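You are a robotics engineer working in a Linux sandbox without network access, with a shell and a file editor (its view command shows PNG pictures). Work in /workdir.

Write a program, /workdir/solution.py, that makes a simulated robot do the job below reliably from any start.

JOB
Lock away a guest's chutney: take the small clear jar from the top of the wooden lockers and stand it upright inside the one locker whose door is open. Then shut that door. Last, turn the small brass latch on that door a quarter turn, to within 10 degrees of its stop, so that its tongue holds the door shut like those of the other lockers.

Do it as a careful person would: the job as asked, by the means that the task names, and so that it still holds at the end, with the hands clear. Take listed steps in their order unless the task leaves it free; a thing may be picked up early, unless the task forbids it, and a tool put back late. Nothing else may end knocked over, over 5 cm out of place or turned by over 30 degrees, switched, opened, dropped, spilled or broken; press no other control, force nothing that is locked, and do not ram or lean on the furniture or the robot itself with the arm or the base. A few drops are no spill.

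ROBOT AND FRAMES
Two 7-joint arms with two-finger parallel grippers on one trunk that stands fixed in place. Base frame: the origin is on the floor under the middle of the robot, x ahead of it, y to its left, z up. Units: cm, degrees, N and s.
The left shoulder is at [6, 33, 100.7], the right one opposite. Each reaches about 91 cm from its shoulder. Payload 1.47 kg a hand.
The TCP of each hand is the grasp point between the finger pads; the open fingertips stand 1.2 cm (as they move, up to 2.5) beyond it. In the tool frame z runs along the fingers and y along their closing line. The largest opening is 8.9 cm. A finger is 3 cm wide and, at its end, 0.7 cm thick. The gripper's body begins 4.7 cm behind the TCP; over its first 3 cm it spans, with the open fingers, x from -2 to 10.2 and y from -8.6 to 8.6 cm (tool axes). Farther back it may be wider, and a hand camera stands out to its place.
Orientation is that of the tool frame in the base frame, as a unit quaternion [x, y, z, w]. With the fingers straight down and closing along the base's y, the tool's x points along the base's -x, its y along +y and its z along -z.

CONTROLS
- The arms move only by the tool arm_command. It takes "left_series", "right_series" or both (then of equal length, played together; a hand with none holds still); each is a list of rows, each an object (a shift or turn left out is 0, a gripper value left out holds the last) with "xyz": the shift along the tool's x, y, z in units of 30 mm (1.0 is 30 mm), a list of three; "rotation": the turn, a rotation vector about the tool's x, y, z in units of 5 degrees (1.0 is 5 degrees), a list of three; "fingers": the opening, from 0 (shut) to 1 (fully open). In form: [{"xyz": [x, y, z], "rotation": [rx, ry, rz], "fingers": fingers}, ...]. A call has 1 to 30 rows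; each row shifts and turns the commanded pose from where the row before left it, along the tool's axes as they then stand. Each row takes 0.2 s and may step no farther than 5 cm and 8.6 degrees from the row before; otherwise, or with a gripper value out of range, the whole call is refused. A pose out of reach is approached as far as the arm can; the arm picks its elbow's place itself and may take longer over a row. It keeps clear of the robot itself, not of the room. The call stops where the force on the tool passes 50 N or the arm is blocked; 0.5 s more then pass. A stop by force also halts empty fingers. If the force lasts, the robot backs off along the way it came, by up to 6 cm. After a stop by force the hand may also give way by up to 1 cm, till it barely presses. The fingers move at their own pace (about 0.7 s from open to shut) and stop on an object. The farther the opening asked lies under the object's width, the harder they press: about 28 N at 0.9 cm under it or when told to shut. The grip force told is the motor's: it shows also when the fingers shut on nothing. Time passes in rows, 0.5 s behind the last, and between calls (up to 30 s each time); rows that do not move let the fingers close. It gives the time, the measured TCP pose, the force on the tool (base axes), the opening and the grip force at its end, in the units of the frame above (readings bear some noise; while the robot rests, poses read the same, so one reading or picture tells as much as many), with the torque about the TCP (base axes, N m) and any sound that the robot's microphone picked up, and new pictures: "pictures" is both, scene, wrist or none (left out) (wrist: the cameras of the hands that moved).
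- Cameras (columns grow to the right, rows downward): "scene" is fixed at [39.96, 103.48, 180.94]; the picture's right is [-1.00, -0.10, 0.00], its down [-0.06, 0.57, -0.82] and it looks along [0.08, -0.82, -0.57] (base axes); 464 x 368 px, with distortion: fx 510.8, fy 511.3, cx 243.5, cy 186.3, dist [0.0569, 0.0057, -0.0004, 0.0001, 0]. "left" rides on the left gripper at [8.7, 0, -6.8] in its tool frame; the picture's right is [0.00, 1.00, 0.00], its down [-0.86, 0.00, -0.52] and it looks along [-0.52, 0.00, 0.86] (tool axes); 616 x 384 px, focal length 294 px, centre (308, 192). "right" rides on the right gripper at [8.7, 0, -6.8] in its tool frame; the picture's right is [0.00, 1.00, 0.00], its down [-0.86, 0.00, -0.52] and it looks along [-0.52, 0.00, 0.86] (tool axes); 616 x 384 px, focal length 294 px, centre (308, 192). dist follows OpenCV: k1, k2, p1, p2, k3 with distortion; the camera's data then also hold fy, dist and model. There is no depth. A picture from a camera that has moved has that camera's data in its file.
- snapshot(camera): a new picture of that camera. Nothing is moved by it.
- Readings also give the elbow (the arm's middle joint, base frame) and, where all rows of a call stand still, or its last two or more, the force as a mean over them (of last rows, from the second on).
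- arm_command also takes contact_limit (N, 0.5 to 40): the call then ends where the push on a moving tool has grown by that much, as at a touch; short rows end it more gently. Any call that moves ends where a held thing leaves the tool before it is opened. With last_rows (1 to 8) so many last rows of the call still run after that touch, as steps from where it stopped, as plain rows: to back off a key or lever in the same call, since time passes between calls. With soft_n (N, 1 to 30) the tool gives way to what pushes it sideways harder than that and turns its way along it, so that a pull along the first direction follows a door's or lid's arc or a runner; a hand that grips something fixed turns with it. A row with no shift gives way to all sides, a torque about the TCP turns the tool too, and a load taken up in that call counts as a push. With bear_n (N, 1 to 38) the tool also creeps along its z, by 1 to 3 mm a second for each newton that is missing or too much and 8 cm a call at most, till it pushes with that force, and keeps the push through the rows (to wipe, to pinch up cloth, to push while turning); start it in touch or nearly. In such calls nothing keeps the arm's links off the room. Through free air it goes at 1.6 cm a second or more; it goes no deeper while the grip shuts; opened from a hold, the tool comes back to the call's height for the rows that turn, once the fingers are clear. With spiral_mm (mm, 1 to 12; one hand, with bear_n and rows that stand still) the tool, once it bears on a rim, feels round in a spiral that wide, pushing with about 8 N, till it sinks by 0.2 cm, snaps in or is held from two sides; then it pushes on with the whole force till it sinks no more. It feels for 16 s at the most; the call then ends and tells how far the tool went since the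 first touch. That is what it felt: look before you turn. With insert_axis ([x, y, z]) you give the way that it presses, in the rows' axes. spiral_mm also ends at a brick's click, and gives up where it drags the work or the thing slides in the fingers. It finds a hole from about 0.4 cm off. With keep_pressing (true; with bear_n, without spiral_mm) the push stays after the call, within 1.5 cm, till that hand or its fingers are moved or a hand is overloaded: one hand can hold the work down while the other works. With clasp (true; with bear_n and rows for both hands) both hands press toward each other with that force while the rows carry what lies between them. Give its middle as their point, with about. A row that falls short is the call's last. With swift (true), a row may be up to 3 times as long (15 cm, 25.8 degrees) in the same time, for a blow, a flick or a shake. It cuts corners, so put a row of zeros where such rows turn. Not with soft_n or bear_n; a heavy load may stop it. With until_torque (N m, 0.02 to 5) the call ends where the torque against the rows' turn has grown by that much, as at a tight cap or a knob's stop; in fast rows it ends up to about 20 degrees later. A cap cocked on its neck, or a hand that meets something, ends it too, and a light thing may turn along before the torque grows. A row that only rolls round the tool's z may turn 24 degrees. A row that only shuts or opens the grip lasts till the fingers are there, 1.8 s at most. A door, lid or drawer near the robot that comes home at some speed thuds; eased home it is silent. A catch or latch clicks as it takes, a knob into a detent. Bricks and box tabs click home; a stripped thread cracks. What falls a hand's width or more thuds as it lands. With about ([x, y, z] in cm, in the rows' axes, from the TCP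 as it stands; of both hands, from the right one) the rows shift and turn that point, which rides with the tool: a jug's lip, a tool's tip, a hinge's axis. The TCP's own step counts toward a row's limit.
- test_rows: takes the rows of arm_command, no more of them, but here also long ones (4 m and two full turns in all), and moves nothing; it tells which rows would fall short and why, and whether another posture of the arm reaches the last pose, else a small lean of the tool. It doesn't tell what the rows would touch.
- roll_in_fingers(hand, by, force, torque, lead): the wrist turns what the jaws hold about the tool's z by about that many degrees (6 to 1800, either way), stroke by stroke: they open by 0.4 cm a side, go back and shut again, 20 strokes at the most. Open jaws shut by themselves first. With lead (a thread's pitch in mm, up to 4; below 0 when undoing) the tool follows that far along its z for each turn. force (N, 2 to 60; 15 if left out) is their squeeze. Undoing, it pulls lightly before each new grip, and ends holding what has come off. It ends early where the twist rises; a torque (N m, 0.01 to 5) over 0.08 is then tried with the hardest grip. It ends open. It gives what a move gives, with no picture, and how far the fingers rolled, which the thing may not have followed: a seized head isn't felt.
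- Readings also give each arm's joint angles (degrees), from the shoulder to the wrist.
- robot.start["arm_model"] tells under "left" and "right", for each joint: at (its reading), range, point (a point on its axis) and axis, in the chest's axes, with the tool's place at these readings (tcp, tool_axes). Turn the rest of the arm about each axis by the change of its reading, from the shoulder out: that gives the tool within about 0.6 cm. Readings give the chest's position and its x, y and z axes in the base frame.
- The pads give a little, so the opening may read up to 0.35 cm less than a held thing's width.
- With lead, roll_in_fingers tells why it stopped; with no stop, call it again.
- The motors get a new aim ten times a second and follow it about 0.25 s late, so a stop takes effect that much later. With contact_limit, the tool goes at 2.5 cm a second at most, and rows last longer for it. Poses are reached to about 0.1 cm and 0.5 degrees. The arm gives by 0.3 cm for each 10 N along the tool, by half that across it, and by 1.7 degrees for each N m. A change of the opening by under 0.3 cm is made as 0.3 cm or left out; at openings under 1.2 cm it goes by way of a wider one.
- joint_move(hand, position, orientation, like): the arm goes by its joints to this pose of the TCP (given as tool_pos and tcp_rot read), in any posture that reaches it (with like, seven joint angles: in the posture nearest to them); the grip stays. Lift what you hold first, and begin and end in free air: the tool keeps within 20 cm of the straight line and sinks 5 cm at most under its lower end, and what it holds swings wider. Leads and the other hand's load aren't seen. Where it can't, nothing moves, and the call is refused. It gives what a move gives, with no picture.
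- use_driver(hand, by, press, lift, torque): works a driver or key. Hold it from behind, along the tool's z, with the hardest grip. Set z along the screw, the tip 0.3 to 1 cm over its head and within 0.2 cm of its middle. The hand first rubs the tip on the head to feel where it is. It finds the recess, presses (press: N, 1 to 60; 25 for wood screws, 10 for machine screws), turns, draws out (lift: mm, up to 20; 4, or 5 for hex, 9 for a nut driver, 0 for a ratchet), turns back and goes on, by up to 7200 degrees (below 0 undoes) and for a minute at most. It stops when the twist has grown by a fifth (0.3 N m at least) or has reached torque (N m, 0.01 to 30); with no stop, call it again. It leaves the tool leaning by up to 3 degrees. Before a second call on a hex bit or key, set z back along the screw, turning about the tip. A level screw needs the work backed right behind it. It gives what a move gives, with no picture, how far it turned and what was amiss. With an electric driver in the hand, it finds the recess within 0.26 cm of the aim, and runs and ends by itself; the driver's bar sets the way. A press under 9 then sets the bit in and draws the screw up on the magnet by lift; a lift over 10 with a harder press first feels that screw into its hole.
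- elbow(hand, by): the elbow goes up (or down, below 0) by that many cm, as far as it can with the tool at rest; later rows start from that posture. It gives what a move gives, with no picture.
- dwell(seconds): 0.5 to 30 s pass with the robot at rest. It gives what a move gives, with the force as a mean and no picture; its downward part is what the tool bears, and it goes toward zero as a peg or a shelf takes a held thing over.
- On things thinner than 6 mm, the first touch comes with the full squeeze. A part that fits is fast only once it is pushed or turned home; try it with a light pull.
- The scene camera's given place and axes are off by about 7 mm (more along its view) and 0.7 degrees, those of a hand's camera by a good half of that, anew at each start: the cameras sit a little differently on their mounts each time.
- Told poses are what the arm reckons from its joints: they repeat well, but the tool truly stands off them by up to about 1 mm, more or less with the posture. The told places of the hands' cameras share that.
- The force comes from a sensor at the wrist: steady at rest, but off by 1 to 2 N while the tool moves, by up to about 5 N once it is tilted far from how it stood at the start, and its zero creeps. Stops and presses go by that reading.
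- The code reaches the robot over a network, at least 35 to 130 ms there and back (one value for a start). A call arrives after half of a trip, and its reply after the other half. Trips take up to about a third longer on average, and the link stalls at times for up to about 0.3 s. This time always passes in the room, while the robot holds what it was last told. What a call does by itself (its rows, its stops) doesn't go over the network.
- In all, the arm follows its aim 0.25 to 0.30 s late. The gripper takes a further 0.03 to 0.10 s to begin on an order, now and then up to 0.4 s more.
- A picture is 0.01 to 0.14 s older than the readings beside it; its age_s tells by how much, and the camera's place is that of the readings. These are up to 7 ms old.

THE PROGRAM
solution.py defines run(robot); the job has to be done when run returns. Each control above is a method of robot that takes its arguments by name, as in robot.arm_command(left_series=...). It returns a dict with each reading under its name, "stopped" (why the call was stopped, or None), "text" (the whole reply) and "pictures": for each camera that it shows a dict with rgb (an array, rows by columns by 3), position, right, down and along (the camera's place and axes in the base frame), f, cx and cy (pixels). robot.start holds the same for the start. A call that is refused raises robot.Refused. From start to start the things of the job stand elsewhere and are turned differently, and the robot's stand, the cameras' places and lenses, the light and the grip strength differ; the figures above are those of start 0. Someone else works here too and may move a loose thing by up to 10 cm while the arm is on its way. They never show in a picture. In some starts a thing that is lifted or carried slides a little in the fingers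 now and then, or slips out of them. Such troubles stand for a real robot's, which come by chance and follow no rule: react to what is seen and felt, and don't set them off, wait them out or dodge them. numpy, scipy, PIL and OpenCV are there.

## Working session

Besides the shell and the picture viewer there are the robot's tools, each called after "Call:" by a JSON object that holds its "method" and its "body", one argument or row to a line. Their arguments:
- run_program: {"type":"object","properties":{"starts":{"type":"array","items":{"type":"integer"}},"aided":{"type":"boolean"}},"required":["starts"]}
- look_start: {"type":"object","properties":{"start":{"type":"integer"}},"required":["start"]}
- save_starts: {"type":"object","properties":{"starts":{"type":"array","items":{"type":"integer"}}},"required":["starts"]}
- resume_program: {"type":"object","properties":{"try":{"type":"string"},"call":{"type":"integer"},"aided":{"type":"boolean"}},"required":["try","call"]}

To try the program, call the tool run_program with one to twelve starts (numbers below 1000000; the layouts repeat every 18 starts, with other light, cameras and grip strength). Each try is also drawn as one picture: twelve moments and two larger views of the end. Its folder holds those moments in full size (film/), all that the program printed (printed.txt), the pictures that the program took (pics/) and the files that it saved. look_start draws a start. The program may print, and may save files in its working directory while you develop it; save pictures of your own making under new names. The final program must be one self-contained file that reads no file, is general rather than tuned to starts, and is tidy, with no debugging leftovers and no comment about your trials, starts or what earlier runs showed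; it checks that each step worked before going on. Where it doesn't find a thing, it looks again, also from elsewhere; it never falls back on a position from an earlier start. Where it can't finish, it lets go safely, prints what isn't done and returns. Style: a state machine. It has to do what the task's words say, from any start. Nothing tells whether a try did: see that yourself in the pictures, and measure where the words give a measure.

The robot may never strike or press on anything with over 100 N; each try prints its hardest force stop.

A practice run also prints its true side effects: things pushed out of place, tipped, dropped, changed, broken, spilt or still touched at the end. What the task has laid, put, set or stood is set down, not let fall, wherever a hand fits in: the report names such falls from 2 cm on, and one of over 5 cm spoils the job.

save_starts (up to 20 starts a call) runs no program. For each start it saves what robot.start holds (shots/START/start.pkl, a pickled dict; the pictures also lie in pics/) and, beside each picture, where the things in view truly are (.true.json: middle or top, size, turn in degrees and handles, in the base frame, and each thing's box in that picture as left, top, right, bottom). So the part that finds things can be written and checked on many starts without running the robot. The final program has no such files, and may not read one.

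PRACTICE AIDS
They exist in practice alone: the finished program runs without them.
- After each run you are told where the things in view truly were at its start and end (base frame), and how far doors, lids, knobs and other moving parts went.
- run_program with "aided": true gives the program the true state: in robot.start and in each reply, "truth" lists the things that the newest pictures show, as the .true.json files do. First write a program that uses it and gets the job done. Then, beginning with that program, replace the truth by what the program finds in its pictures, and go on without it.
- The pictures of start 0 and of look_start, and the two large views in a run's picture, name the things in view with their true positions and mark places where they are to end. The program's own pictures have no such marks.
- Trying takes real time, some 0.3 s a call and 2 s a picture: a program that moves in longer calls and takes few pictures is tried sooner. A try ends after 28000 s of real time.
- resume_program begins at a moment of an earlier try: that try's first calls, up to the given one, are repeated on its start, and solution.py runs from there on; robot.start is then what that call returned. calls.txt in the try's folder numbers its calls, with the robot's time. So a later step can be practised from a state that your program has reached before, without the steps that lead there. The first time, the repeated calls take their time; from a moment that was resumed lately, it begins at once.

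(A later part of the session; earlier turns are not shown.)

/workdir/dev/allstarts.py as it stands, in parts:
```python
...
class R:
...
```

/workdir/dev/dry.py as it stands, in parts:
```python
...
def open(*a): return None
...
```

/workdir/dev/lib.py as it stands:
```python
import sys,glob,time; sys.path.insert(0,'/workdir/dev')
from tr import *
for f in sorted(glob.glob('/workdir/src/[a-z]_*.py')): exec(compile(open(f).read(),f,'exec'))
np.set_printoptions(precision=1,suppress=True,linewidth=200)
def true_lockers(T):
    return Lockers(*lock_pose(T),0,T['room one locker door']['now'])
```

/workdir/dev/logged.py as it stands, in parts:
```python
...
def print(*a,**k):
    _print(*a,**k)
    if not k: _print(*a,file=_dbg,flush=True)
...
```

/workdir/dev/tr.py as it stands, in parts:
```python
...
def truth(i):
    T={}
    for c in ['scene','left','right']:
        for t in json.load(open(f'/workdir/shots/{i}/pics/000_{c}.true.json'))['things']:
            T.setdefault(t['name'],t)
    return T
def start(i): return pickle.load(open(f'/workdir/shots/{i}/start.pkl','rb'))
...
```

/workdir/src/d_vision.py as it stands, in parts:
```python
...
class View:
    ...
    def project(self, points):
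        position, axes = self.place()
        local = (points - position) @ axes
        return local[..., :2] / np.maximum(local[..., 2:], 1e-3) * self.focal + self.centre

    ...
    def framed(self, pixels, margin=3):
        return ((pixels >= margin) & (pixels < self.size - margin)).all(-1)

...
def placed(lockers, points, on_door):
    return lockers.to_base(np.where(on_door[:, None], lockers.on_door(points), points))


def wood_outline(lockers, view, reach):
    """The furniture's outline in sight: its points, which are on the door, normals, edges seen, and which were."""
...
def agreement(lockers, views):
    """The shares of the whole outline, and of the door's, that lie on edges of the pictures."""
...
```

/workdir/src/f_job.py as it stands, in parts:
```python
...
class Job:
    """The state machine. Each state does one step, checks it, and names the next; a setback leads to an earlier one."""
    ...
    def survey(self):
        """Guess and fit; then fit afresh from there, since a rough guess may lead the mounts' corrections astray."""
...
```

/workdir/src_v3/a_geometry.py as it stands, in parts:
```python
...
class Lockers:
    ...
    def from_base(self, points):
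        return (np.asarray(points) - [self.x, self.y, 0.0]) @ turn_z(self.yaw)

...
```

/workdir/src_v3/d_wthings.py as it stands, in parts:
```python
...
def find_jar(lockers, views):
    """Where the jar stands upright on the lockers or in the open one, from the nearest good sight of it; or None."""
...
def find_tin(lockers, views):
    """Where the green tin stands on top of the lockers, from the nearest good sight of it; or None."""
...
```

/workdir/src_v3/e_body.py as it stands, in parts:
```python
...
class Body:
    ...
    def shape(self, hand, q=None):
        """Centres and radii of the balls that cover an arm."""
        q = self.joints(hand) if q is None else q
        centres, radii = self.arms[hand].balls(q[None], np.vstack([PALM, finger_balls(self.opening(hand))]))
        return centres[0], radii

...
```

Call:
{"method": "run_program", "body": {
  "starts": [1008,1009,1010,1011,1012,1013]
}}

```text
start 1008: the program ran to its end; ended at 170 s after 114 calls; force stops 0; side effects: none; picture: runs/023_start1008/film.png
truly, at the start (base frame, cm): chutney jar middle [69.3, -24.7, 110.5], turned -106.0 degrees; room one locker top [81.2, -13.3, 73.6], turned -45.0 degrees; room one locker door middle [69.5, 16.4, 88.8], turned to 85.0 degrees (shut 0.0, open 95.0); room one locker latch middle [60.7, 24.6, 92.3], turned to 90.0 degrees (shut 0.0, open 90.0); room four drawer middle [41.1, -56.5, 131.7], slid to 0.0 (shut 0.0, open 8.9); room six drawer middle [41.1, -56.5, 123.0], slid to 0.0 (shut 0.0, open 8.9); room two drawer middle [41.1, -56.5, 140.4], slid to 0.0 (shut 0.0, open 8.9); room eight drawer middle [41.1, -56.5, 114.3], slid to 0.0 (shut 0.0, open 8.9); room three drawer middle [55.4, -42.3, 131.7], slid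 to 0.0 (shut 0.0, open 8.9); room five drawer middle [55.4, -42.3, 123.0], slid to 0.0 (shut 0.0, open 8.9); room one drawer middle [55.4, -42.3, 140.4], slid to 0.0 (shut 0.0, open 8.9); room seven drawer middle [55.4, -42.3, 114.3], slid to 0.0 (shut 0.0, open 8.9); room seven key middle [57.4, -44.2, 113.4], turned -135.0 degrees; room three locker latch middle [20.1, -54.2, 92.6], turned to 0.0 degrees (shut 0.0, open 90.0); room three locker door middle [29.2, -46.0, 88.8], turned to 0.0 degrees (shut 0.0, open 95.0); room two locker latch middle [41.4, -33.0, 92.6], turned to 0.0 degrees (shut 0.0, open 90.0)
truly, at the end (base frame, cm): room one locker door middle [71.7, -3.6, 88.8], turned to 0.0 degrees (shut 0.0, open 95.0); room one locker latch middle [62.6, -11.8, 92.6], turned to -0.0 degrees (shut 0.0, open 90.0); room two drawer middle [41.1, -56.5, 140.4], slid to 0.0 (shut 0.0, open 8.9); room four drawer middle [41.1, -56.5, 131.7], slid to 0.0 (shut 0.0, open 8.9); room six drawer middle [41.1, -56.5, 123.0], slid to 0.0 (shut 0.0, open 8.9); room eight drawer middle [41.1, -56.5, 114.3], slid to 0.0 (shut 0.0, open 8.9)
truly, parts that move: room one locker door turns from 0 (shut) to 95 (open) degrees: 85 at the start, -0 to 85 on the way, 0 at the end; room one locker latch turns from 0 (shut) to 90 (open) degrees: 90 at the start, -0 to 90 on the way, -0 at the end; room four drawer slides from 0 (shut) to 89 (open) mm: 0 at the start, 0 to 0 on the way, 0 at the end; room six drawer slides from 0 (shut) to 89 (open) mm: 0 at the start, 0 to 0 on the way, 0 at the end; room two drawer slides from 0 (shut) to 89 (open) mm: 0 at the start, 0 to 0 on the way, 0 at the end; room eight drawer slides from 0 (shut) to 89 (open) mm: 0 at the start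, 0 to 0 on the way, 0 at the end; room three drawer slides from 0 (shut) to 89 (open) mm: 0 at the start, 0 to 0 on the way, 0 at the end; room five drawer slides from 0 (shut) to 89 (open) mm: 0 at the start, 0 to 0 on the way, 0 at the end
Done: the jar is locked away.

start 1009: the program ran to its end; ended at 161 s after 104 calls; force stops 0; side effects: none; picture: runs/023_start1009/film.png
truly, at the start (base frame, cm): chutney jar middle [79.8, -6.7, 110.5], turned 20.0 degrees; room one locker top [71.8, 3.0, 73.6], turned 0.0 degrees; room one locker door middle [42.5, 15.7, 88.8], turned to 85.0 degrees (shut 0.0, open 95.0); room one locker latch middle [30.5, 15.3, 92.3], turned to 90.0 degrees (shut 0.0, open 90.0); jackfruit tin middle [68.4, 9.0, 111.1], turned 0.0 degrees; room two locker door middle [58.2, -26.8, 88.8], turned to 0.0 degrees (shut 0.0, open 95.0); room five drawer middle [74.1, -35.7, 123.0], slid to 0.0 (shut 0.0, open 8.9); room three drawer middle [74.1, -35.7, 131.7], slid to 0.0 (shut 0.0, open 8.9); room seven drawer middle [74.1, -35.7, 114.3], slid to 0.0 (shut 0.0, open 8.9)
truly, at the end (base frame, cm): room one locker door middle [58.2, 3.2, 88.8], turned to 0.0 degrees (shut 0.0, open 95.0); room one locker latch middle [57.6, -9.1, 92.6], turned to -0.0 degrees (shut 0.0, open 90.0)
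truly, parts that move: room one locker door turns from 0 (shut) to 95 (open) degrees: 85 at the start, -0 to 85 on the way, 0 at the end; room one locker latch turns from 0 (shut) to 90 (open) degrees: 90 at the start, -0 to 90 on the way, -0 at the end; room two locker door turns from 0 (shut) to 95 (open) degrees: 0 at the start, 0 to 0 on the way, 0 at the end; room five drawer slides from 0 (shut) to 89 (open) mm: 0 at the start, 0 to 0 on the way, 0 at the end; room three drawer slides from 0 (shut) to 89 (open) mm: 0 at the start, 0 to 0 on the way, 0 at the end; room seven drawer slides from 0 (shut) to 89 (open) mm: 0 at the start, 0 to 0 on the way, 0 at the end; room one drawer slides from 0 (shut) to 89 (open) mm: 0 at the start, 0 to 0 on the way, 0 at the end; room two locker latch turns from 0 (shut) to 90 (open) degrees: 0 at the start, 0 to 0 on the way, 0 at the end
Done: the jar is locked away.

start 1010: the program ran to its end; ended at 199 s after 124 calls; force stops 0; side effects: none; picture: runs/023_start1010/film.png
truly, at the start (base frame, cm): chutney jar middle [66.7, -6.8, 110.5], turned 105.0 degrees; room one locker top [71.8, 3.0, 73.6], turned 0.0 degrees; room one locker door middle [42.5, 15.7, 88.8], turned to 85.0 degrees (shut 0.0, open 95.0); room one locker latch middle [30.5, 15.3, 92.3], turned to 90.0 degrees (shut 0.0, open 90.0); jackfruit tin middle [71.8, 15.0, 111.1], turned 0.0 degrees
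truly, at the end (base frame, cm): room one locker door middle [58.2, 3.2, 88.8], turned to 0.0 degrees (shut 0.0, open 95.0); room one locker latch middle [57.6, -9.1, 92.6], turned to -0.0 degrees (shut 0.0, open 90.0)
truly, parts that move: room one locker door turns from 0 (shut) to 95 (open) degrees: 85 at the start, -0 to 85 on the way, 0 at the end; room one locker latch turns from 0 (shut) to 90 (open) degrees: 90 at the start, -0 to 90 on the way, -0 at the end; room six drawer slides from 0 (shut) to 89 (open) mm: 0 at the start, 0 to 0 on the way, 0 at the end; room five drawer slides from 0 (shut) to 89 (open) mm: 0 at the start, 0 to 0 on the way, 0 at the end; room three drawer slides from 0 (shut) to 89 (open) mm: 0 at the start, 0 to 0 on the way, 0 at the end; room two locker latch turns from 0 (shut) to 90 (open) degrees: 0 at the start, 0 to 0 on the way, 0 at the end; room eight drawer slides from 0 (shut) to 89 (open) mm: 0 at the start, 0 to 0 on the way, 0 at the end; room seven drawer slides from 0 (shut) to 89 (open) mm: 0 at the start, 0 to 0 on the way, 0 at the end
Done: the jar is locked away.

start 1011: the program ran to its end; ended at 211 s after 133 calls; force stops 0; side effects: none; picture: runs/023_start1011/film.png
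truly, at the start (base frame, cm): chutney jar middle [62.5, -30.7, 110.5], turned 1.0 degrees; room one locker top [77.6, -16.8, 73.6], turned -45.0 degrees; room one locker door middle [65.9, 12.9, 88.8], turned to 85.0 degrees (shut 0.0, open 95.0); room one locker latch middle [57.2, 21.1, 92.3], turned to 90.0 degrees (shut 0.0, open 90.0); room four drawer middle [37.6, -60.1, 131.7], slid to 0.0 (shut 0.0, open 8.9); room two drawer middle [37.6, -60.1, 140.4], slid to 0.0 (shut 0.0, open 8.9); room six drawer middle [37.6, -60.1, 123.0], slid to 0.0 (shut 0.0, open 8.9); room eight drawer middle [37.6, -60.1, 114.3], slid to 0.0 (shut 0.0, open 8.9); room three drawer middle [51.9, -45.8, 131.7], slid to 0.0 (shut 0.0, open 8.9); room one drawer middle [51.9, -45.8, 140.4], slid to 0.0 (shut 0.0, open 8.9); room five drawer middle [51.9, -45.8, 123.0], slid to 0.0 (shut 0.0, open 8.9); room five key middle [53.9, -47.8, 122.1], turned -135.0 degrees; room seven drawer middle [51.9, -45.8, 114.3], slid to 0.0 (shut 0.0, open 8.9); room three locker latch middle [16.6, -57.7, 92.6], turned to 0.0 degrees (shut 0.0, open 90.0)
truly, at the end (base frame, cm): room one locker top [77.6, -16.8, 73.6], turned -45.0 degrees; room one locker door middle [68.1, -7.1, 88.8], turned to 0.0 degrees (shut 0.0, open 95.0); room one locker latch middle [59.0, -15.3, 92.6], turned to 0.0 degrees (shut 0.0, open 90.0); room two drawer middle [37.6, -60.1, 140.4], slid to 0.0 (shut 0.0, open 8.9); room four drawer middle [37.6, -60.1, 131.7], slid to 0.0 (shut 0.0, open 8.9); room six drawer middle [37.6, -60.1, 123.0], slid to 0.0 (shut 0.0, open 8.9); room four key middle [39.6, -62.1, 130.8], turned -135.0 degrees; room eight drawer middle [37.6, -60.1, 114.3], slid to 0.0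 (shut 0.0, open 8.9); room one drawer middle [51.9, -45.8, 140.4], slid to 0.0 (shut 0.0, open 8.9); room three drawer middle [51.9, -45.8, 131.7], slid to 0.0 (shut 0.0, open 8.9)
truly, parts that move: room one locker door turns from 0 (shut) to 95 (open) degrees: 85 at the start, -0 to 85 on the way, 0 at the end; room one locker latch turns from 0 (shut) to 90 (open) degrees: 90 at the start, -0 to 90 on the way, 0 at the end; room four drawer slides from 0 (shut) to 89 (open) mm: 0 at the start, 0 to 0 on the way, 0 at the end; room two drawer slides from 0 (shut) to 89 (open) mm: 0 at the start, 0 to 0 on the way, 0 at the end; room six drawer slides from 0 (shut) to 89 (open) mm: 0 at the start, 0 to 0 on the way, 0 at the end; room eight drawer slides from 0 (shut) to 89 (open) mm: 0 at the start, 0 to 0 on the way, 0 at the end; room three drawer slides from 0 (shut) to 89 (open) mm: 0 at the start, 0 to 0 on the way, 0 at the end; room one drawer slides from 0 (shut) to 89 (open) mm: 0 at the start, 0 to 0 on the way, 0 at the end
Done: the jar is locked away.

start 1012: the program ran to its end; ended at 1114 s after 782 calls; force stops 0; side effects: none; picture: runs/023_start1012/film.png
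truly, at the start (base frame, cm): chutney jar middle [66.1, -12.6, 110.5], turned 160.0 degrees; room one locker top [71.8, 3.0, 73.6], turned 0.0 degrees; room one locker door middle [42.5, 15.7, 88.8], turned to 85.0 degrees (shut 0.0, open 95.0); room one locker latch middle [30.5, 15.3, 92.3], turned to 90.0 degrees (shut 0.0, open 90.0); jackfruit tin middle [71.8, -3.1, 111.1], turned 0.0 degrees; room two locker latch middle [57.6, -39.1, 92.6], turned to 0.0 degrees (shut 0.0, open 90.0)
truly, at the end (base frame, cm): chutney jar middle [65.8, -18.1, 110.5], turned 179.0 degrees; room one locker top [71.8, 3.0, 73.6], turned 0.0 degrees; room one locker door middle [42.5, 15.7, 88.8], turned to 85.0 degrees (shut 0.0, open 95.0); room one locker latch middle [30.5, 15.3, 92.3], turned to 90.0 degrees (shut 0.0, open 90.0)
truly, parts that move: room one locker door turns from 0 (shut) to 95 (open) degrees: 85 at the start, 85 to 85 on the way, 85 at the end; room one locker latch turns from 0 (shut) to 90 (open) degrees: 90 at the start, 90 to 90 on the way, 90 at the end; room two locker latch turns from 0 (shut) to 90 (open) degrees: 0 at the start, 0 to 0 on the way, 0 at the end; room six drawer slides from 0 (shut) to 89 (open) mm: 0 at the start, 0 to 0 on the way, 0 at the end; room four drawer slides from 0 (shut) to 89 (open) mm: 0 at the start, 0 to 0 on the way, 0 at the end; room eight drawer slides from 0 (shut) to 89 (open) mm: 0 at the start, 0 to 0 on the way, 0 at the end; room five drawer slides from 0 (shut) to 89 (open) mm: 0 at the start, 0 to 0 on the way, 0 at the end; room three drawer slides from 0 (shut) to 89 (open) mm: 0 at the start, 0 to 0 on the way, 0 at the end
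Setback in trying to carry the jar: it has slid down 2.6 cm in the fingers.
Setback in trying to take the jar: it is 5.4 cm from where it was.
Setback in trying to carry the jar: the right hand ended 0.0 cm short (stopped in row 3 (right hand): the held thing left the tool; the commanded pose is now the measured one).
Setback in trying to carry the jar: it is no longer in the hand.
Setback in trying to carry the jar: it is no longer in the hand.
Setback in letting go: the right hand ended 8.1 cm short (stopped in row 3 (right hand): the held thing left the tool; the commanded pose is now the measured one).
Setback in trying to carry the jar: the right hand ended 0.1 cm short (stopped in row 2 (right hand): the held thing left the tool; the commanded pose is now the measured one).
Setback in trying to carry the jar: the right hand ended 0.1 cm short (stopped in row 3 (right hand): the held thing left the tool; the commanded pose is now the measured one).
Setback in trying to carry the jar: the right hand ended 0.1 cm short (stopped in row 2 (right hand): the held thing left the tool; the commanded pose is now the measured one).
Not done: the jar is not in the locker; the door is not shut; the latch is not turned.

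start 1013: the program ran to its end; ended at 189 s after 127 calls; force stops 0; side effects: none; picture: runs/023_start1013/film.png
truly, at the start (base frame, cm): chutney jar middle [67.7, -22.6, 110.5], turned -53.0 degrees; room one locker top [74.1, -20.4, 73.6], turned -45.0 degrees; room one locker door middle [62.4, 9.3, 88.8], turned to 85.0 degrees (shut 0.0, open 95.0); room one locker latch middle [53.6, 17.5, 92.3], turned to 90.0 degrees (shut 0.0, open 90.0); room four drawer middle [34.1, -63.6, 131.7], slid to 0.0 (shut 0.0, open 8.9); room six drawer middle [34.1, -63.6, 123.0], slid to 0.0 (shut 0.0, open 8.9); room two drawer middle [34.1, -63.6, 140.4], slid to 0.0 (shut 0.0, open 8.9); room eight drawer middle [34.1, -63.6, 114.3], slid to 0.0 (shut 0.0, open 8.9); room three drawer middle [48.3, -49.3, 131.7], slid to 0.0 (shut 0.0, open 8.9); room five drawer middle [48.3, -49.3, 123.0], slid to 0.0 (shut 0.0, open 8.9); room one drawer middle [48.3, -49.3, 140.4], slid to 0.0 (shut 0.0, open 8.9); room five key middle [50.4, -51.3, 122.1], turned -135.0 degrees; room seven drawer middle [48.3, -49.3, 114.3], slid to 0.0 (shut 0.0, open 8.9); room two locker latch middle [34.3, -40.1, 92.6], turned to 0.0 degrees (shut 0.0, open 90.0); room three locker door middle [22.2, -53.1, 88.8], turned to 0.0 degrees (shut 0.0, open 95.0)
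truly, at the end (base frame, cm): chutney jar middle [72.8, -18.0, 78.5], turned -30.0 degrees; room one locker top [74.1, -20.4, 73.6], turned -45.0 degrees; room one locker door middle [64.6, -10.6, 88.8], turned to 0.0 degrees (shut 0.0, open 95.0); room one locker latch middle [55.5, -18.8, 92.6], turned to 0.0 degrees (shut 0.0, open 90.0); room four drawer middle [34.1, -63.6, 131.7], slid to 0.0 (shut 0.0, open 8.9); room two drawer middle [34.1, -63.6, 140.4], slid to 0.0 (shut 0.0, open 8.9); room six drawer middle [34.1, -63.6, 123.0], slid to 0.0 (shut 0.0, open 8.9); room three drawer middle [48.3, -49.3, 131.7], slid to 0.0 (shut 0.0, open 8.9); room one drawer middle [48.3, -49.3, 140.4], slid to 0.0 (shut 0.0, open 8.9); room five drawer middle [48.3, -49.3, 123.0], slid to 0.0 (shut 0.0, open 8.9); room eight drawer middle [34.1, -63.6, 114.3], slid to 0.0 (shut 0.0, open 8.9); room seven drawer middle [48.3, -49.3, 114.3], slid to 0.0 (shut 0.0, open 8.9); room two locker latch middle [34.3, -40.1, 92.6], turned to 0.0 degrees (shut 0.0, open 90.0)
truly, parts that move: room one locker door turns from 0 (shut) to 95 (open) degrees: 85 at the start, -0 to 85 on the way, 0 at the end; room one locker latch turns from 0 (shut) to 90 (open) degrees: 90 at the start, 0 to 90 on the way, 0 at the end; room four drawer slides from 0 (shut) to 89 (open) mm: 0 at the start, 0 to 0 on the way, 0 at the end; room six drawer slides from 0 (shut) to 89 (open) mm: 0 at the start, 0 to 0 on the way, 0 at the end; room two drawer slides from 0 (shut) to 89 (open) mm: 0 at the start, 0 to 0 on the way, 0 at the end; room eight drawer slides from 0 (shut) to 89 (open) mm: 0 at the start, 0 to 0 on the way, 0 at the end; room three drawer slides from 0 (shut) to 89 (open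) mm: 0 at the start, 0 to 0 on the way, 0 at the end; room five drawer slides from 0 (shut) to 89 (open) mm: 0 at the start, 0 to 0 on the way, 0 at the end
Done: the jar is locked away.
```

View /workdir/runs/023_start1012/film.png

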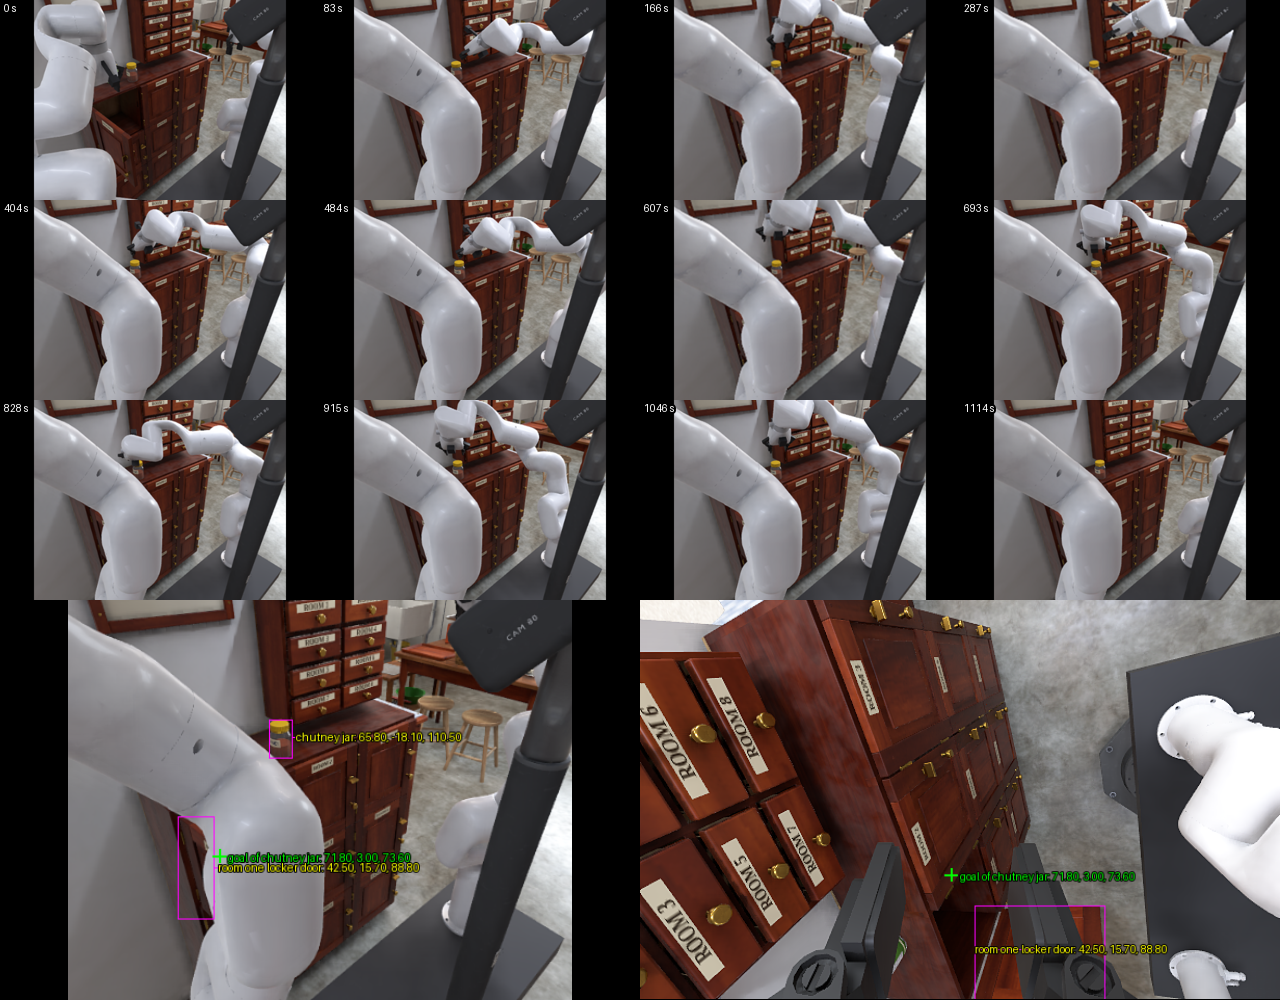

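```bash
cd /workdir/runs/023_start1012 && ls pics | wc -l; ls pics | head -20; awk '{printf "%s:%s:%s ", $1,$2,substr($4,1,1)}' calls.txt | fold -w 220; cat pics/$(ls pics | grep json | sed -n 8p)
```

```text
694
000_left.json
000_left.png
000_right.json
000_right.png
000_scene.json
000_scene.png
014_scene.json
014_scene.png
015_right.json
015_right.png
020_scene.json
020_scene.png
021_right.json
021_right.png
023_right.json
023_right.png
025_right.json
025_right.png
028_right.json
028_right.png
1:3.4:j 2:5.8:j 3:7.1:j 4:8.4:j 5:9.7:j 6:10.9:j 7:12.8:j 8:14.0:j 9:15.1:j 10:17.0:j 11:17.1:s 12:17.3:s 13:34.7:a 14:36.8:j 15:38.1:a 16:38.2:s 17:38.3:s 18:39.7:a 19:39.8:s 20:41.2:a 21:41.3:s 22:43.5:a 23:43.6:s 24:4
4.8:a 25:44.9:s 26:46.2:a 27:46.3:s 28:48.4:a 29:49.4:a 30:49.5:s 31:50.8:a 32:50.9:s 33:52.9:a 34:53.0:s 35:54.3:a 36:54.4:s 37:54.6:s 38:58.4:a 39:58.5:s 40:60.2:a 41:62.2:a 42:62.3:s 43:64.8:a 44:80.2:j 45:81.4:j 46:8
2.7:a 47:82.8:s 48:82.9:s 49:84.3:a 50:84.4:s 51:85.5:a 52:85.7:s 53:87.0:a 54:87.1:s 55:88.3:a 56:88.4:s 57:89.7:a 58:89.8:s 59:91.7:a 60:93.0:a 61:93.1:s 62:93.2:s 63:93.4:s 64:95.1:a 65:95.2:s 66:96.9:a 67:98.5:a 68:9
8.6:s 69:98.7:s 70:101.9:a 71:102.0:s 72:102.1:s 73:117.8:a 74:119.7:j 75:120.8:j 76:122.7:j 77:124.5:j 78:124.6:s 79:124.8:s 80:126.9:a 81:127.0:s 82:128.4:a 83:128.5:s 84:130.0:a 85:130.1:s 86:131.4:a 87:131.5:s 88:132
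.9:a 89:133.0:s 90:135.1:a 91:136.2:a 92:136.3:s 93:137.6:a 94:137.7:s 95:139.6:a 96:139.7:s 97:141.0:a 98:141.1:s 99:141.3:s 100:145.2:a 101:145.3:s 102:147.0:a 103:148.9:a 104:149.0:s 105:151.0:a 106:165.9:j 107:166.0:
s 108:166.1:s 109:167.5:a 110:167.6:s 111:168.9:a 112:169.1:s 113:170.4:a 114:170.5:s 115:171.9:a 116:172.0:s 117:173.4:a 118:173.5:s 119:175.7:a 120:176.7:a 121:176.8:s 122:178.1:a 123:178.2:s 124:180.2:a 125:180.2:s 12
6:181.6:a 127:181.7:s 128:181.8:s 129:185.6:a 130:185.7:s 131:187.4:a 132:189.2:a 133:189.3:s 134:191.3:a 135:205.2:j 136:206.5:j 137:208.3:j 138:210.1:j 139:211.9:a 140:212.0:s 141:212.2:s 142:213.5:a 143:213.6:s 144:21
4.9:a 145:215.0:s 146:216.4:a 147:216.5:s 148:218.4:a 149:218.5:s 150:218.6:s 151:221.8:a 152:221.9:s 153:222.0:s 154:235.6:a 155:237.1:j 156:239.1:j 157:240.3:j 158:242.2:j 159:244.1:j 160:245.5:a 161:245.6:s 162:245.8:
s 163:247.1:a 164:247.4:s 165:248.8:a 166:248.9:s 167:250.8:a 168:250.9:s 169:252.2:a 170:252.3:s 171:253.5:a 172:253.6:s 173:255.6:a 174:257.0:a 175:257.1:s 176:258.5:a 177:258.6:s 178:260.5:a 179:260.6:s 180:261.9:a 18
1:262.1:s 182:262.2:s 183:266.0:a 184:266.1:s 185:267.8:a 186:269.8:a 187:269.9:s 188:272.6:a 189:287.4:j 190:288.5:j 191:289.5:j 192:290.8:a 193:290.9:s 194:291.0:s 195:292.3:a 196:292.4:s 197:293.5:a 198:293.6:s 199:29
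4.8:a 200:294.9:s 201:296.1:a 202:296.2:s 203:297.7:a 204:297.8:s 205:300.0:a 206:301.6:a 207:301.6:s 208:301.8:s 209:305.3:a 210:305.4:s 211:305.5:s 212:320.9:j 213:322.1:j 214:323.5:a 215:325.5:a 216:325.7:s 217:325.8:
s 218:327.1:a 219:327.2:s 220:328.6:a 221:328.6:s 222:329.9:a 223:330.0:s 224:331.2:a 225:331.3:s 226:332.7:a 227:332.8:s 228:334.9:a 229:336.2:a 230:336.7:a 231:336.8:s 232:336.9:s 233:340.4:a 234:340.5:s 235:340.6:s 23
6:355.2:j 237:356.3:j 238:357.6:a 239:359.6:a 240:359.7:s 241:359.8:s 242:361.2:a 243:361.3:s 244:362.8:a 245:362.9:s 246:364.1:a 247:364.2:s 248:365.5:a 249:365.6:s 250:367.0:a 251:367.1:s 252:369.1:a 253:370.2:a 254:37
0.3:s 255:371.6:a 256:371.7:s 257:373.6:a 258:373.7:s 259:375.0:a 260:375.1:s 261:375.3:s 262:377.0:a 263:377.1:s 264:378.8:a 265:380.7:a 266:380.8:s 267:382.9:a 268:398.6:j 269:399.8:j 270:401.6:j 271:402.7:j 272:403.9:
a 273:404.1:s 274:404.2:s 275:406.3:a 276:406.4:s 277:407.8:a 278:407.9:s 279:409.3:a 280:409.4:s 281:410.9:a 282:411.0:s 283:412.4:a 284:412.5:s 285:414.5:a 286:415.6:a 287:416.6:a 288:416.7:s 289:416.8:s 290:418.7:a 29
1:418.8:s 292:418.9:s 293:422.1:a 294:422.2:s 295:422.3:s 296:436.4:j 297:437.5:j 298:439.0:a 299:441.0:a 300:441.1:s 301:441.3:s 302:442.4:a 303:442.5:s 304:443.9:a 305:444.0:s 306:445.3:a 307:445.4:s 308:446.7:a 309:44
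6.8:s 310:448.1:a 311:448.2:s 312:450.5:a 313:451.7:a 314:451.8:s 315:453.1:a 316:453.2:s 317:455.1:a 318:455.2:s 319:456.5:a 320:456.6:s 321:456.8:s 322:460.6:a 323:460.7:s 324:462.4:a 325:464.2:a 326:464.3:s 327:466.9:
a 328:481.7:j 329:483.0:j 330:484.0:a 331:484.1:s 332:484.3:s 333:485.5:a 334:485.6:s 335:486.9:a 336:487.0:s 337:488.4:a 338:488.5:s 339:489.8:a 340:489.9:s 341:491.2:a 342:491.3:s 343:493.3:a 344:494.4:a 345:494.5:s 34
6:495.9:a 347:496.0:s 348:497.9:a 349:498.0:s 350:499.4:a 351:499.5:s 352:499.7:s 353:503.5:a 354:503.6:s 355:505.3:a 356:507.2:a 357:507.3:s 358:510.0:a 359:525.0:j 360:526.0:a 361:526.2:s 362:526.3:s 363:527.6:a 364:52
7.7:s 365:529.1:a 366:529.2:s 367:531.3:a 368:531.4:s 369:532.8:a 370:532.9:s 371:535.0:a 372:535.1:s 373:537.1:a 374:538.5:a 375:540.4:a 376:540.5:s 377:540.6:s 378:544.4:a 379:544.5:s 380:544.6:s 381:560.3:j 382:561.5:
j 383:562.7:j 384:564.0:a 385:565.8:a 386:566.0:s 387:566.1:s 388:567.3:a 389:567.4:s 390:568.6:a 391:568.7:s 392:570.1:a 393:570.2:s 394:571.6:a 395:571.7:s 396:573.1:a 397:573.2:s 398:575.5:a 399:576.8:a 400:576.9:s 40
1:578.2:a 402:578.3:s 403:580.2:a 404:580.3:s 405:581.6:a 406:581.7:s 407:581.9:s 408:585.7:a 409:585.8:s 410:587.5:a 411:589.5:a 412:589.6:s 413:592.0:a 414:606.9:j 415:608.5:j 416:609.8:j 417:611.1:j 418:612.4:a 419:61
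2.5:s 420:612.6:s 421:613.9:a 422:614.0:s 423:615.4:a 424:615.5:s 425:616.8:a 426:616.9:s 427:618.2:a 428:618.4:s 429:619.8:a 430:619.9:s 431:621.9:a 432:623.0:a 433:623.1:s 434:624.4:a 435:624.5:s 436:626.4:a 437:626.5:
s 438:627.8:a 439:627.9:s 440:628.1:s 441:631.9:a 442:632.0:s 443:633.7:a 444:635.5:a 445:635.6:s 446:637.8:a 447:653.3:j 448:654.6:j 449:655.7:j 450:656.7:j 451:658.5:a 452:658.7:s 453:658.8:s 454:660.0:a 455:660.1:s 45
6:661.2:a 457:661.4:s 458:662.7:a 459:662.8:s 460:664.2:a 461:664.3:s 462:665.7:a 463:665.8:s 464:668.0:a 465:669.4:a 466:669.5:s 467:669.6:s 468:672.7:a 469:672.8:s 470:672.9:s 471:688.1:j 472:689.1:j 473:691.2:a 474:69
3.2:a 475:693.4:s 476:693.5:s 477:694.8:a 478:694.9:s 479:696.2:a 480:696.3:s 481:697.8:a 482:697.9:s 483:699.2:a 484:699.3:s 485:700.6:a 486:700.7:s 487:703.0:a 488:704.0:a 489:704.1:s 490:705.4:a 491:705.5:s 492:707.5:
a 493:707.5:s 494:708.9:a 495:709.0:s 496:709.1:s 497:712.9:a 498:713.0:s 499:714.7:a 500:716.6:a 501:716.7:s 502:718.8:a 503:732.0:j 504:733.8:j 505:735.7:j 506:736.7:j 507:737.6:j 508:738.6:j 509:738.8:s 510:738.9:s 51
1:740.3:a 512:740.4:s 513:741.6:a 514:741.7:s 515:743.2:a 516:743.3:s 517:744.7:a 518:744.8:s 519:746.1:a 520:746.2:s 521:748.3:a 522:749.6:a 523:749.7:s 524:751.0:a 525:751.1:s 526:753.8:a 527:753.9:s 528:755.2:a 529:75
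5.3:s 530:755.5:s 531:759.3:a 532:759.4:s 533:761.1:a 534:763.1:a 535:763.2:s 536:765.2:a 537:780.0:j 538:781.0:j 539:782.1:j 540:782.3:s 541:782.4:s 542:783.5:a 543:783.6:s 544:785.0:a 545:785.1:s 546:786.4:a 547:786.5:
s 548:787.9:a 549:788.0:s 550:789.4:a 551:789.5:s 552:791.8:a 553:792.8:a 554:792.9:s 555:794.2:a 556:794.3:s 557:796.2:a 558:796.3:s 559:797.6:a 560:797.7:s 561:797.9:s 562:801.7:a 563:801.8:s 564:803.5:a 565:805.4:a 56
6:805.5:s 567:807.7:a 568:822.8:j 569:824.0:j 570:825.8:j 571:828.0:a 572:828.1:s 573:828.2:s 574:829.6:a 575:829.7:s 576:831.0:a 577:831.1:s 578:832.5:a 579:832.6:s 580:834.1:a 581:834.1:s 582:835.5:a 583:835.6:s 584:83
7.9:a 585:839.0:a 586:839.0:s 587:840.4:a 588:840.5:s 589:842.4:a 590:842.5:s 591:843.8:a 592:843.9:s 593:844.1:s 594:848.1:a 595:848.2:s 596:849.9:a 597:851.7:a 598:851.8:s 599:854.8:a 600:869.5:j 601:871.4:j 602:873.2:
a 603:873.4:s 604:873.5:s 605:874.5:a 606:874.6:s 607:875.9:a 608:876.0:s 609:877.2:a 610:877.3:s 611:878.6:a 612:878.7:s 613:880.0:a 614:880.1:s 615:882.3:a 616:883.4:a 617:883.5:s 618:884.9:a 619:885.0:s 620:886.9:a 62
1:887.0:s 622:888.3:a 623:888.4:s 624:888.5:s 625:892.2:a 626:892.3:s 627:894.2:a 628:896.1:a 629:896.2:s 630:898.4:a 631:912.8:j 632:913.8:j 633:914.8:a 634:915.0:s 635:915.1:s 636:916.3:a 637:916.4:s 638:917.6:a 639:91
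7.7:s 640:919.0:a 641:919.1:s 642:920.4:a 643:920.5:s 644:921.9:a 645:922.0:s 646:924.2:a 647:925.2:a 648:925.4:s 649:926.6:a 650:926.7:s 651:928.6:a 652:928.8:s 653:930.1:a 654:930.2:s 655:930.3:s 656:934.1:a 657:934.2:
s 658:936.1:a 659:938.1:a 660:938.2:s 661:940.2:a 662:955.1:j 663:956.4:a 664:956.5:s 665:956.6:s 666:957.9:a 667:958.0:s 668:959.3:a 669:959.4:s 670:960.7:a 671:960.8:s 672:962.1:a 673:962.2:s 674:963.6:a 675:963.7:s 67
6:966.0:a 677:967.0:a 678:967.1:s 679:968.4:a 680:968.5:s 681:970.4:a 682:970.5:s 683:971.9:a 684:972.0:s 685:972.1:s 686:975.9:a 687:976.0:s 688:977.7:a 689:979.5:a 690:979.6:s 691:982.8:a 692:996.0:j 693:996.9:j 694:99
8.8:j 695:999.9:j 696:1002.2:a 697:1002.3:s 698:1002.4:s 699:1003.7:a 700:1003.8:s 701:1005.1:a 702:1005.2:s 703:1006.5:a 704:1006.6:s 705:1007.9:a 706:1008.0:s 707:1009.4:a 708:1009.5:s 709:1011.9:a 710:1012.9:a 711:101
3.0:s 712:1014.3:a 713:1014.4:s 714:1016.3:a 715:1016.4:s 716:1017.7:a 717:1017.8:s 718:1018.0:s 719:1021.9:a 720:1022.0:s 721:1023.7:a 722:1025.7:a 723:1025.7:s 724:1028.3:a 725:1043.3:j 726:1044.4:j 727:1045.5:a 728:10
45.6:s 729:1045.7:s 730:1047.0:a 731:1047.1:s 732:1048.5:a 733:1048.6:s 734:1050.0:a 735:1050.1:s 736:1051.4:a 737:1051.5:s 738:1052.9:a 739:1053.0:s 740:1055.0:a 741:1056.2:a 742:1056.3:s 743:1057.6:a 744:1057.7:s 745:1
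059.6:a 746:1059.7:s 747:1061.0:a 748:1061.1:s 749:1061.3:s 750:1065.2:a 751:1065.3:s 752:1067.0:a 753:1068.8:a 754:1068.9:s 755:1071.2:a 756:1086.0:j 757:1087.1:j 758:1088.4:a 759:1088.5:s 760:1088.6:s 761:1090.0:a 762:
1090.1:s 763:1091.4:a 764:1091.5:s 765:1092.8:a 766:1092.9:s 767:1094.2:a 768:1094.3:s 769:1095.6:a 770:1095.7:s 771:1098.0:a 772:1099.2:a 773:1101.0:a 774:1101.1:s 775:1101.2:s 776:1104.8:a 777:1106.1:j 778:1107.9:j 779
:1109.1:j 780:1110.9:j 781:1112.8:j 782:1113.8:j {"position": [56.3, -11.1, 132.89], "right": [-0.1782, -0.984, 0.005], "down": [-0.9086, 0.1626, -0.3847], "along": [0.3778, -0.0731, -0.923], "f": 293.7, "cx": 308.0, "cy": 192.0, "age_s": 0.02}
```

Call:
{"method": "save_starts", "body": {
  "starts": [1012]
}}

```text
shots/1012: start.pkl, pics/000_scene.true.json, pics/000_right.true.json, pics/000_left.true.json
```

```bash
cd /workdir && export OMP_NUM_THREADS=1; cat > /tmp/e1012.py <<'E'
__name__='x'; exec(open('/workdir/dev/allstarts.py').read())
n=int(sys.argv[1]); st=start(n); T=true_lockers(truth(n)); print(T); j=Job(R(st)); V=j.views
DBG=print
j.survey(); L=j.lockers; print(L,j.body.mounts,[np.array(agreement(L,[v])) for v in V])
print('jar',[find_jar(L,[v]) for v in V],'tin',[find_tin(L,[v]) for v in V],{k:T.from_base(t['centre']) for k,t in truth(n).items() if k in('chutney jar','jackfruit tin')})
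from PIL import Image
ims=[]
for v in V:
    im=v.rgb.clip(0,255).astype(np.uint8).copy()
    pts,od,n,seen,found=wood_outline(L,v,4)
    for p,f in zip(v.project(placed(L,pts,od)),found):
        if v.framed(p): im[int(p[1]):int(p[1])+2,int(p[0]):int(p[0])+2]=(0,255,0) if f else (0,128,255)
    ims.append(np.pad(im,((0,384-im.shape[0]),(0,0),(0,0))))
Image.fromarray(np.hstack(ims)).save('/tmp/a.png')
E
python3 /tmp/e1012.py 1012
```

```text
Lockers(x=np.float64(57.2), y=np.float64(18.0), yaw=np.float64(0.0), bay=0, swing=85.0)
Lockers at (57.1, 18.0), turned 0.0; door 1 is open by -32.
Lockers(x=np.float64(57.05796913096223), y=np.float64(17.984350037129143), yaw=np.float64(0.012510763463393144), bay=0, swing=np.float64(-31.89028302742575)) {'scene': array([-0.3 , -0.13, -0.63,  0.08, -0.36, -0.2 ]), 'left': array([-0.22,  0.25,  0.33, -0.24,  0.33,  0.13]), 'right': array([ 0.24,  0.04,  1.01,  0.25, -0.03, -0.23])} [array([0.71, 0.  ]), array([0.64, 0.4 ]), array([0.8, 0. ])]
jar [array([  8.8 , -30.72, 105.6 ]), None, None] tin [None, None, None] {'chutney jar': array([  8.9, -30.6, 110.5]), 'jackfruit tin': array([ 14.6, -21.1, 111.1])}
```

View /tmp/a.png

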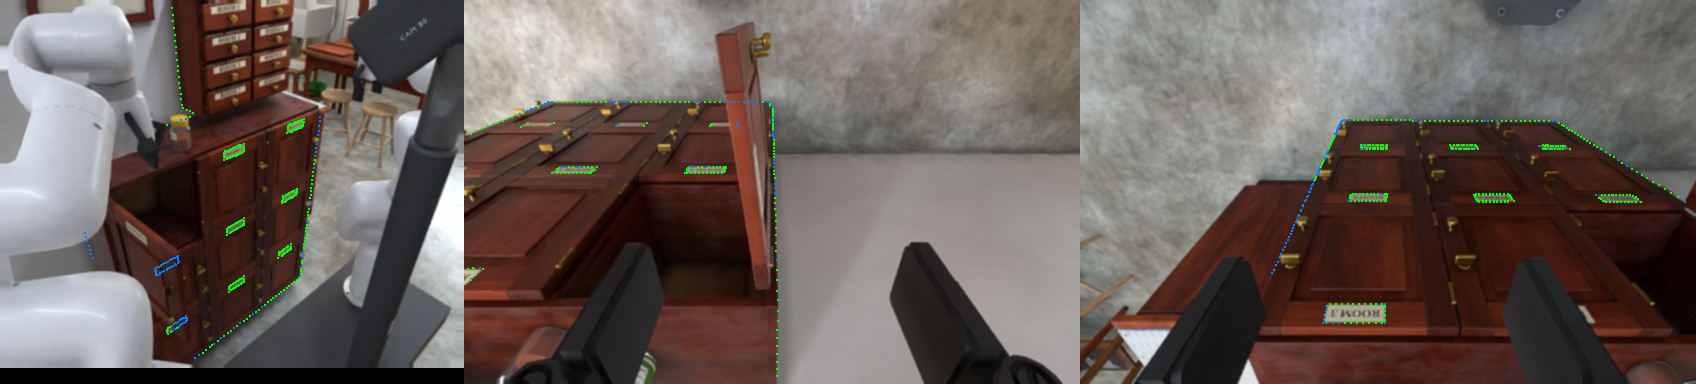

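Call:
{"method": "save_starts", "body": {
  "starts": [2000,2001,2002,2003,2004,2005,2006,2007,2008,2009,2010,2011,2012,2013,2014,2015,2016,2017,2018,2019]
}}

```text
shots/2000: start.pkl, pics/000_scene.true.json, pics/000_right.true.json, pics/000_left.true.json
shots/2001: start.pkl, pics/000_scene.true.json, pics/000_right.true.json, pics/000_left.true.json
shots/2002: start.pkl, pics/000_scene.true.json, pics/000_right.true.json, pics/000_left.true.json
shots/2003: start.pkl, pics/000_scene.true.json, pics/000_right.true.json, pics/000_left.true.json
shots/2004: start.pkl, pics/000_scene.true.json, pics/000_right.true.json, pics/000_left.true.json
shots/2005: start.pkl, pics/000_scene.true.json, pics/000_right.true.json, pics/000_left.true.json
shots/2006: start.pkl, pics/000_scene.true.json, pics/000_right.true.json, pics/000_left.true.json
shots/2007: start.pkl, pics/000_scene.true.json, pics/000_right.true.json, pics/000_left.true.json
shots/2008: start.pkl, pics/000_scene.true.json, pics/000_right.true.json, pics/000_left.true.json
shots/2009: start.pkl, pics/000_scene.true.json, pics/000_right.true.json, pics/000_left.true.json
shots/2010: start.pkl, pics/000_scene.true.json, pics/000_right.true.json, pics/000_left.true.json
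shots/2011: start.pkl, pics/000_scene.true.json, pics/000_right.true.json, pics/000_left.true.json
shots/2012: start.pkl, pics/000_scene.true.json, pics/000_right.true.json, pics/000_left.true.json
shots/2013: start.pkl, pics/000_scene.true.json, pics/000_right.true.json, pics/000_left.true.json
shots/2014: start.pkl, pics/000_scene.true.json, pics/000_right.true.json, pics/000_left.true.json
shots/2015: start.pkl, pics/000_scene.true.json, pics/000_right.true.json, pics/000_left.true.json
shots/2016: start.pkl, pics/000_scene.true.json, pics/000_right.true.json, pics/000_left.true.json
shots/2017: start.pkl, pics/000_scene.true.json, pics/000_right.true.json, pics/000_left.true.json
shots/2018: start.pkl, pics/000_scene.true.json, pics/000_right.true.json, pics/000_left.true.json
shots/2019: start.pkl, pics/000_scene.true.json, pics/000_right.true.json, pics/000_left.true.json
```

Call:
{"method": "save_starts", "body": {
  "starts": [2020,2021,2022,2023,2024,2025,2026,2027,2028,2029,2030,2031,2032,2033,2034,2035,2036,2037,2038,2039]
}}

```text
shots/2020: start.pkl, pics/000_scene.true.json, pics/000_right.true.json, pics/000_left.true.json
shots/2021: start.pkl, pics/000_scene.true.json, pics/000_right.true.json, pics/000_left.true.json
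shots/2022: start.pkl, pics/000_scene.true.json, pics/000_right.true.json, pics/000_left.true.json
shots/2023: start.pkl, pics/000_scene.true.json, pics/000_right.true.json, pics/000_left.true.json
shots/2024: start.pkl, pics/000_scene.true.json, pics/000_right.true.json, pics/000_left.true.json
shots/2025: start.pkl, pics/000_scene.true.json, pics/000_right.true.json, pics/000_left.true.json
shots/2026: start.pkl, pics/000_scene.true.json, pics/000_right.true.json, pics/000_left.true.json
shots/2027: start.pkl, pics/000_scene.true.json, pics/000_right.true.json, pics/000_left.true.json
shots/2028: start.pkl, pics/000_scene.true.json, pics/000_right.true.json, pics/000_left.true.json
shots/2029: start.pkl, pics/000_scene.true.json, pics/000_right.true.json, pics/000_left.true.json
shots/2030: start.pkl, pics/000_scene.true.json, pics/000_right.true.json, pics/000_left.true.json
shots/2031: start.pkl, pics/000_scene.true.json, pics/000_right.true.json, pics/000_left.true.json
shots/2032: start.pkl, pics/000_scene.true.json, pics/000_right.true.json, pics/000_left.true.json
shots/2033: start.pkl, pics/000_scene.true.json, pics/000_right.true.json, pics/000_left.true.json
shots/2034: start.pkl, pics/000_scene.true.json, pics/000_right.true.json, pics/000_left.true.json
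shots/2035: start.pkl, pics/000_scene.true.json, pics/000_right.true.json, pics/000_left.true.json
shots/2036: start.pkl, pics/000_scene.true.json, pics/000_right.true.json, pics/000_left.true.json
shots/2037: start.pkl, pics/000_scene.true.json, pics/000_right.true.json, pics/000_left.true.json
shots/2038: start.pkl, pics/000_scene.true.json, pics/000_right.true.json, pics/000_left.true.json
shots/2039: start.pkl, pics/000_scene.true.json, pics/000_right.true.json, pics/000_left.true.json
```

Call:
{"method": "save_starts", "body": {
  "starts": [2040,2041,2042,2043,2044,2045,2046,2047,2048,2049,2050,2051,2052,2053,2054,2055,2056,2057,2058,2059]
}}

```text
shots/2040: start.pkl, pics/000_scene.true.json, pics/000_right.true.json, pics/000_left.true.json
shots/2041: start.pkl, pics/000_scene.true.json, pics/000_right.true.json, pics/000_left.true.json
shots/2042: start.pkl, pics/000_scene.true.json, pics/000_right.true.json, pics/000_left.true.json
shots/2043: start.pkl, pics/000_scene.true.json, pics/000_right.true.json, pics/000_left.true.json
shots/2044: start.pkl, pics/000_scene.true.json, pics/000_right.true.json, pics/000_left.true.json
shots/2045: start.pkl, pics/000_scene.true.json, pics/000_right.true.json, pics/000_left.true.json
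shots/2046: start.pkl, pics/000_scene.true.json, pics/000_right.true.json, pics/000_left.true.json
shots/2047: start.pkl, pics/000_scene.true.json, pics/000_right.true.json, pics/000_left.true.json
shots/2048: start.pkl, pics/000_scene.true.json, pics/000_right.true.json, pics/000_left.true.json
shots/2049: start.pkl, pics/000_scene.true.json, pics/000_right.true.json, pics/000_left.true.json
shots/2050: start.pkl, pics/000_scene.true.json, pics/000_right.true.json, pics/000_left.true.json
shots/2051: start.pkl, pics/000_scene.true.json, pics/000_right.true.json, pics/000_left.true.json
shots/2052: start.pkl, pics/000_scene.true.json, pics/000_right.true.json, pics/000_left.true.json
shots/2053: start.pkl, pics/000_scene.true.json, pics/000_right.true.json, pics/000_left.true.json
shots/2054: start.pkl, pics/000_scene.true.json, pics/000_right.true.json, pics/000_left.true.json
shots/2055: start.pkl, pics/000_scene.true.json, pics/000_right.true.json, pics/000_left.true.json
shots/2056: start.pkl, pics/000_scene.true.json, pics/000_right.true.json, pics/000_left.true.json
shots/2057: start.pkl, pics/000_scene.true.json, pics/000_right.true.json, pics/000_left.true.json
shots/2058: start.pkl, pics/000_scene.true.json, pics/000_right.true.json, pics/000_left.true.json
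shots/2059: start.pkl, pics/000_scene.true.json, pics/000_right.true.json, pics/000_left.true.json
```

Call:
{"method": "save_starts", "body": {
  "starts": [2060,2061,2062,2063,2064,2065,2066,2067,2068,2069,2070,2071,2072,2073,2074,2075,2076,2077,2078,2079]
}}

```text
shots/2060: start.pkl, pics/000_scene.true.json, pics/000_right.true.json, pics/000_left.true.json
shots/2061: start.pkl, pics/000_scene.true.json, pics/000_right.true.json, pics/000_left.true.json
shots/2062: start.pkl, pics/000_scene.true.json, pics/000_right.true.json, pics/000_left.true.json
shots/2063: start.pkl, pics/000_scene.true.json, pics/000_right.true.json, pics/000_left.true.json
shots/2064: start.pkl, pics/000_scene.true.json, pics/000_right.true.json, pics/000_left.true.json
shots/2065: start.pkl, pics/000_scene.true.json, pics/000_right.true.json, pics/000_left.true.json
shots/2066: start.pkl, pics/000_scene.true.json, pics/000_right.true.json, pics/000_left.true.json
shots/2067: start.pkl, pics/000_scene.true.json, pics/000_right.true.json, pics/000_left.true.json
shots/2068: start.pkl, pics/000_scene.true.json, pics/000_right.true.json, pics/000_left.true.json
shots/2069: start.pkl, pics/000_scene.true.json, pics/000_right.true.json, pics/000_left.true.json
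shots/2070: start.pkl, pics/000_scene.true.json, pics/000_right.true.json, pics/000_left.true.json
shots/2071: start.pkl, pics/000_scene.true.json, pics/000_right.true.json, pics/000_left.true.json
shots/2072: start.pkl, pics/000_scene.true.json, pics/000_right.true.json, pics/000_left.true.json
shots/2073: start.pkl, pics/000_scene.true.json, pics/000_right.true.json, pics/000_left.true.json
shots/2074: start.pkl, pics/000_scene.true.json, pics/000_right.true.json, pics/000_left.true.json
shots/2075: start.pkl, pics/000_scene.true.json, pics/000_right.true.json, pics/000_left.true.json
shots/2076: start.pkl, pics/000_scene.true.json, pics/000_right.true.json, pics/000_left.true.json
shots/2077: start.pkl, pics/000_scene.true.json, pics/000_right.true.json, pics/000_left.true.json
shots/2078: start.pkl, pics/000_scene.true.json, pics/000_right.true.json, pics/000_left.true.json
shots/2079: start.pkl, pics/000_scene.true.json, pics/000_right.true.json, pics/000_left.true.json
```

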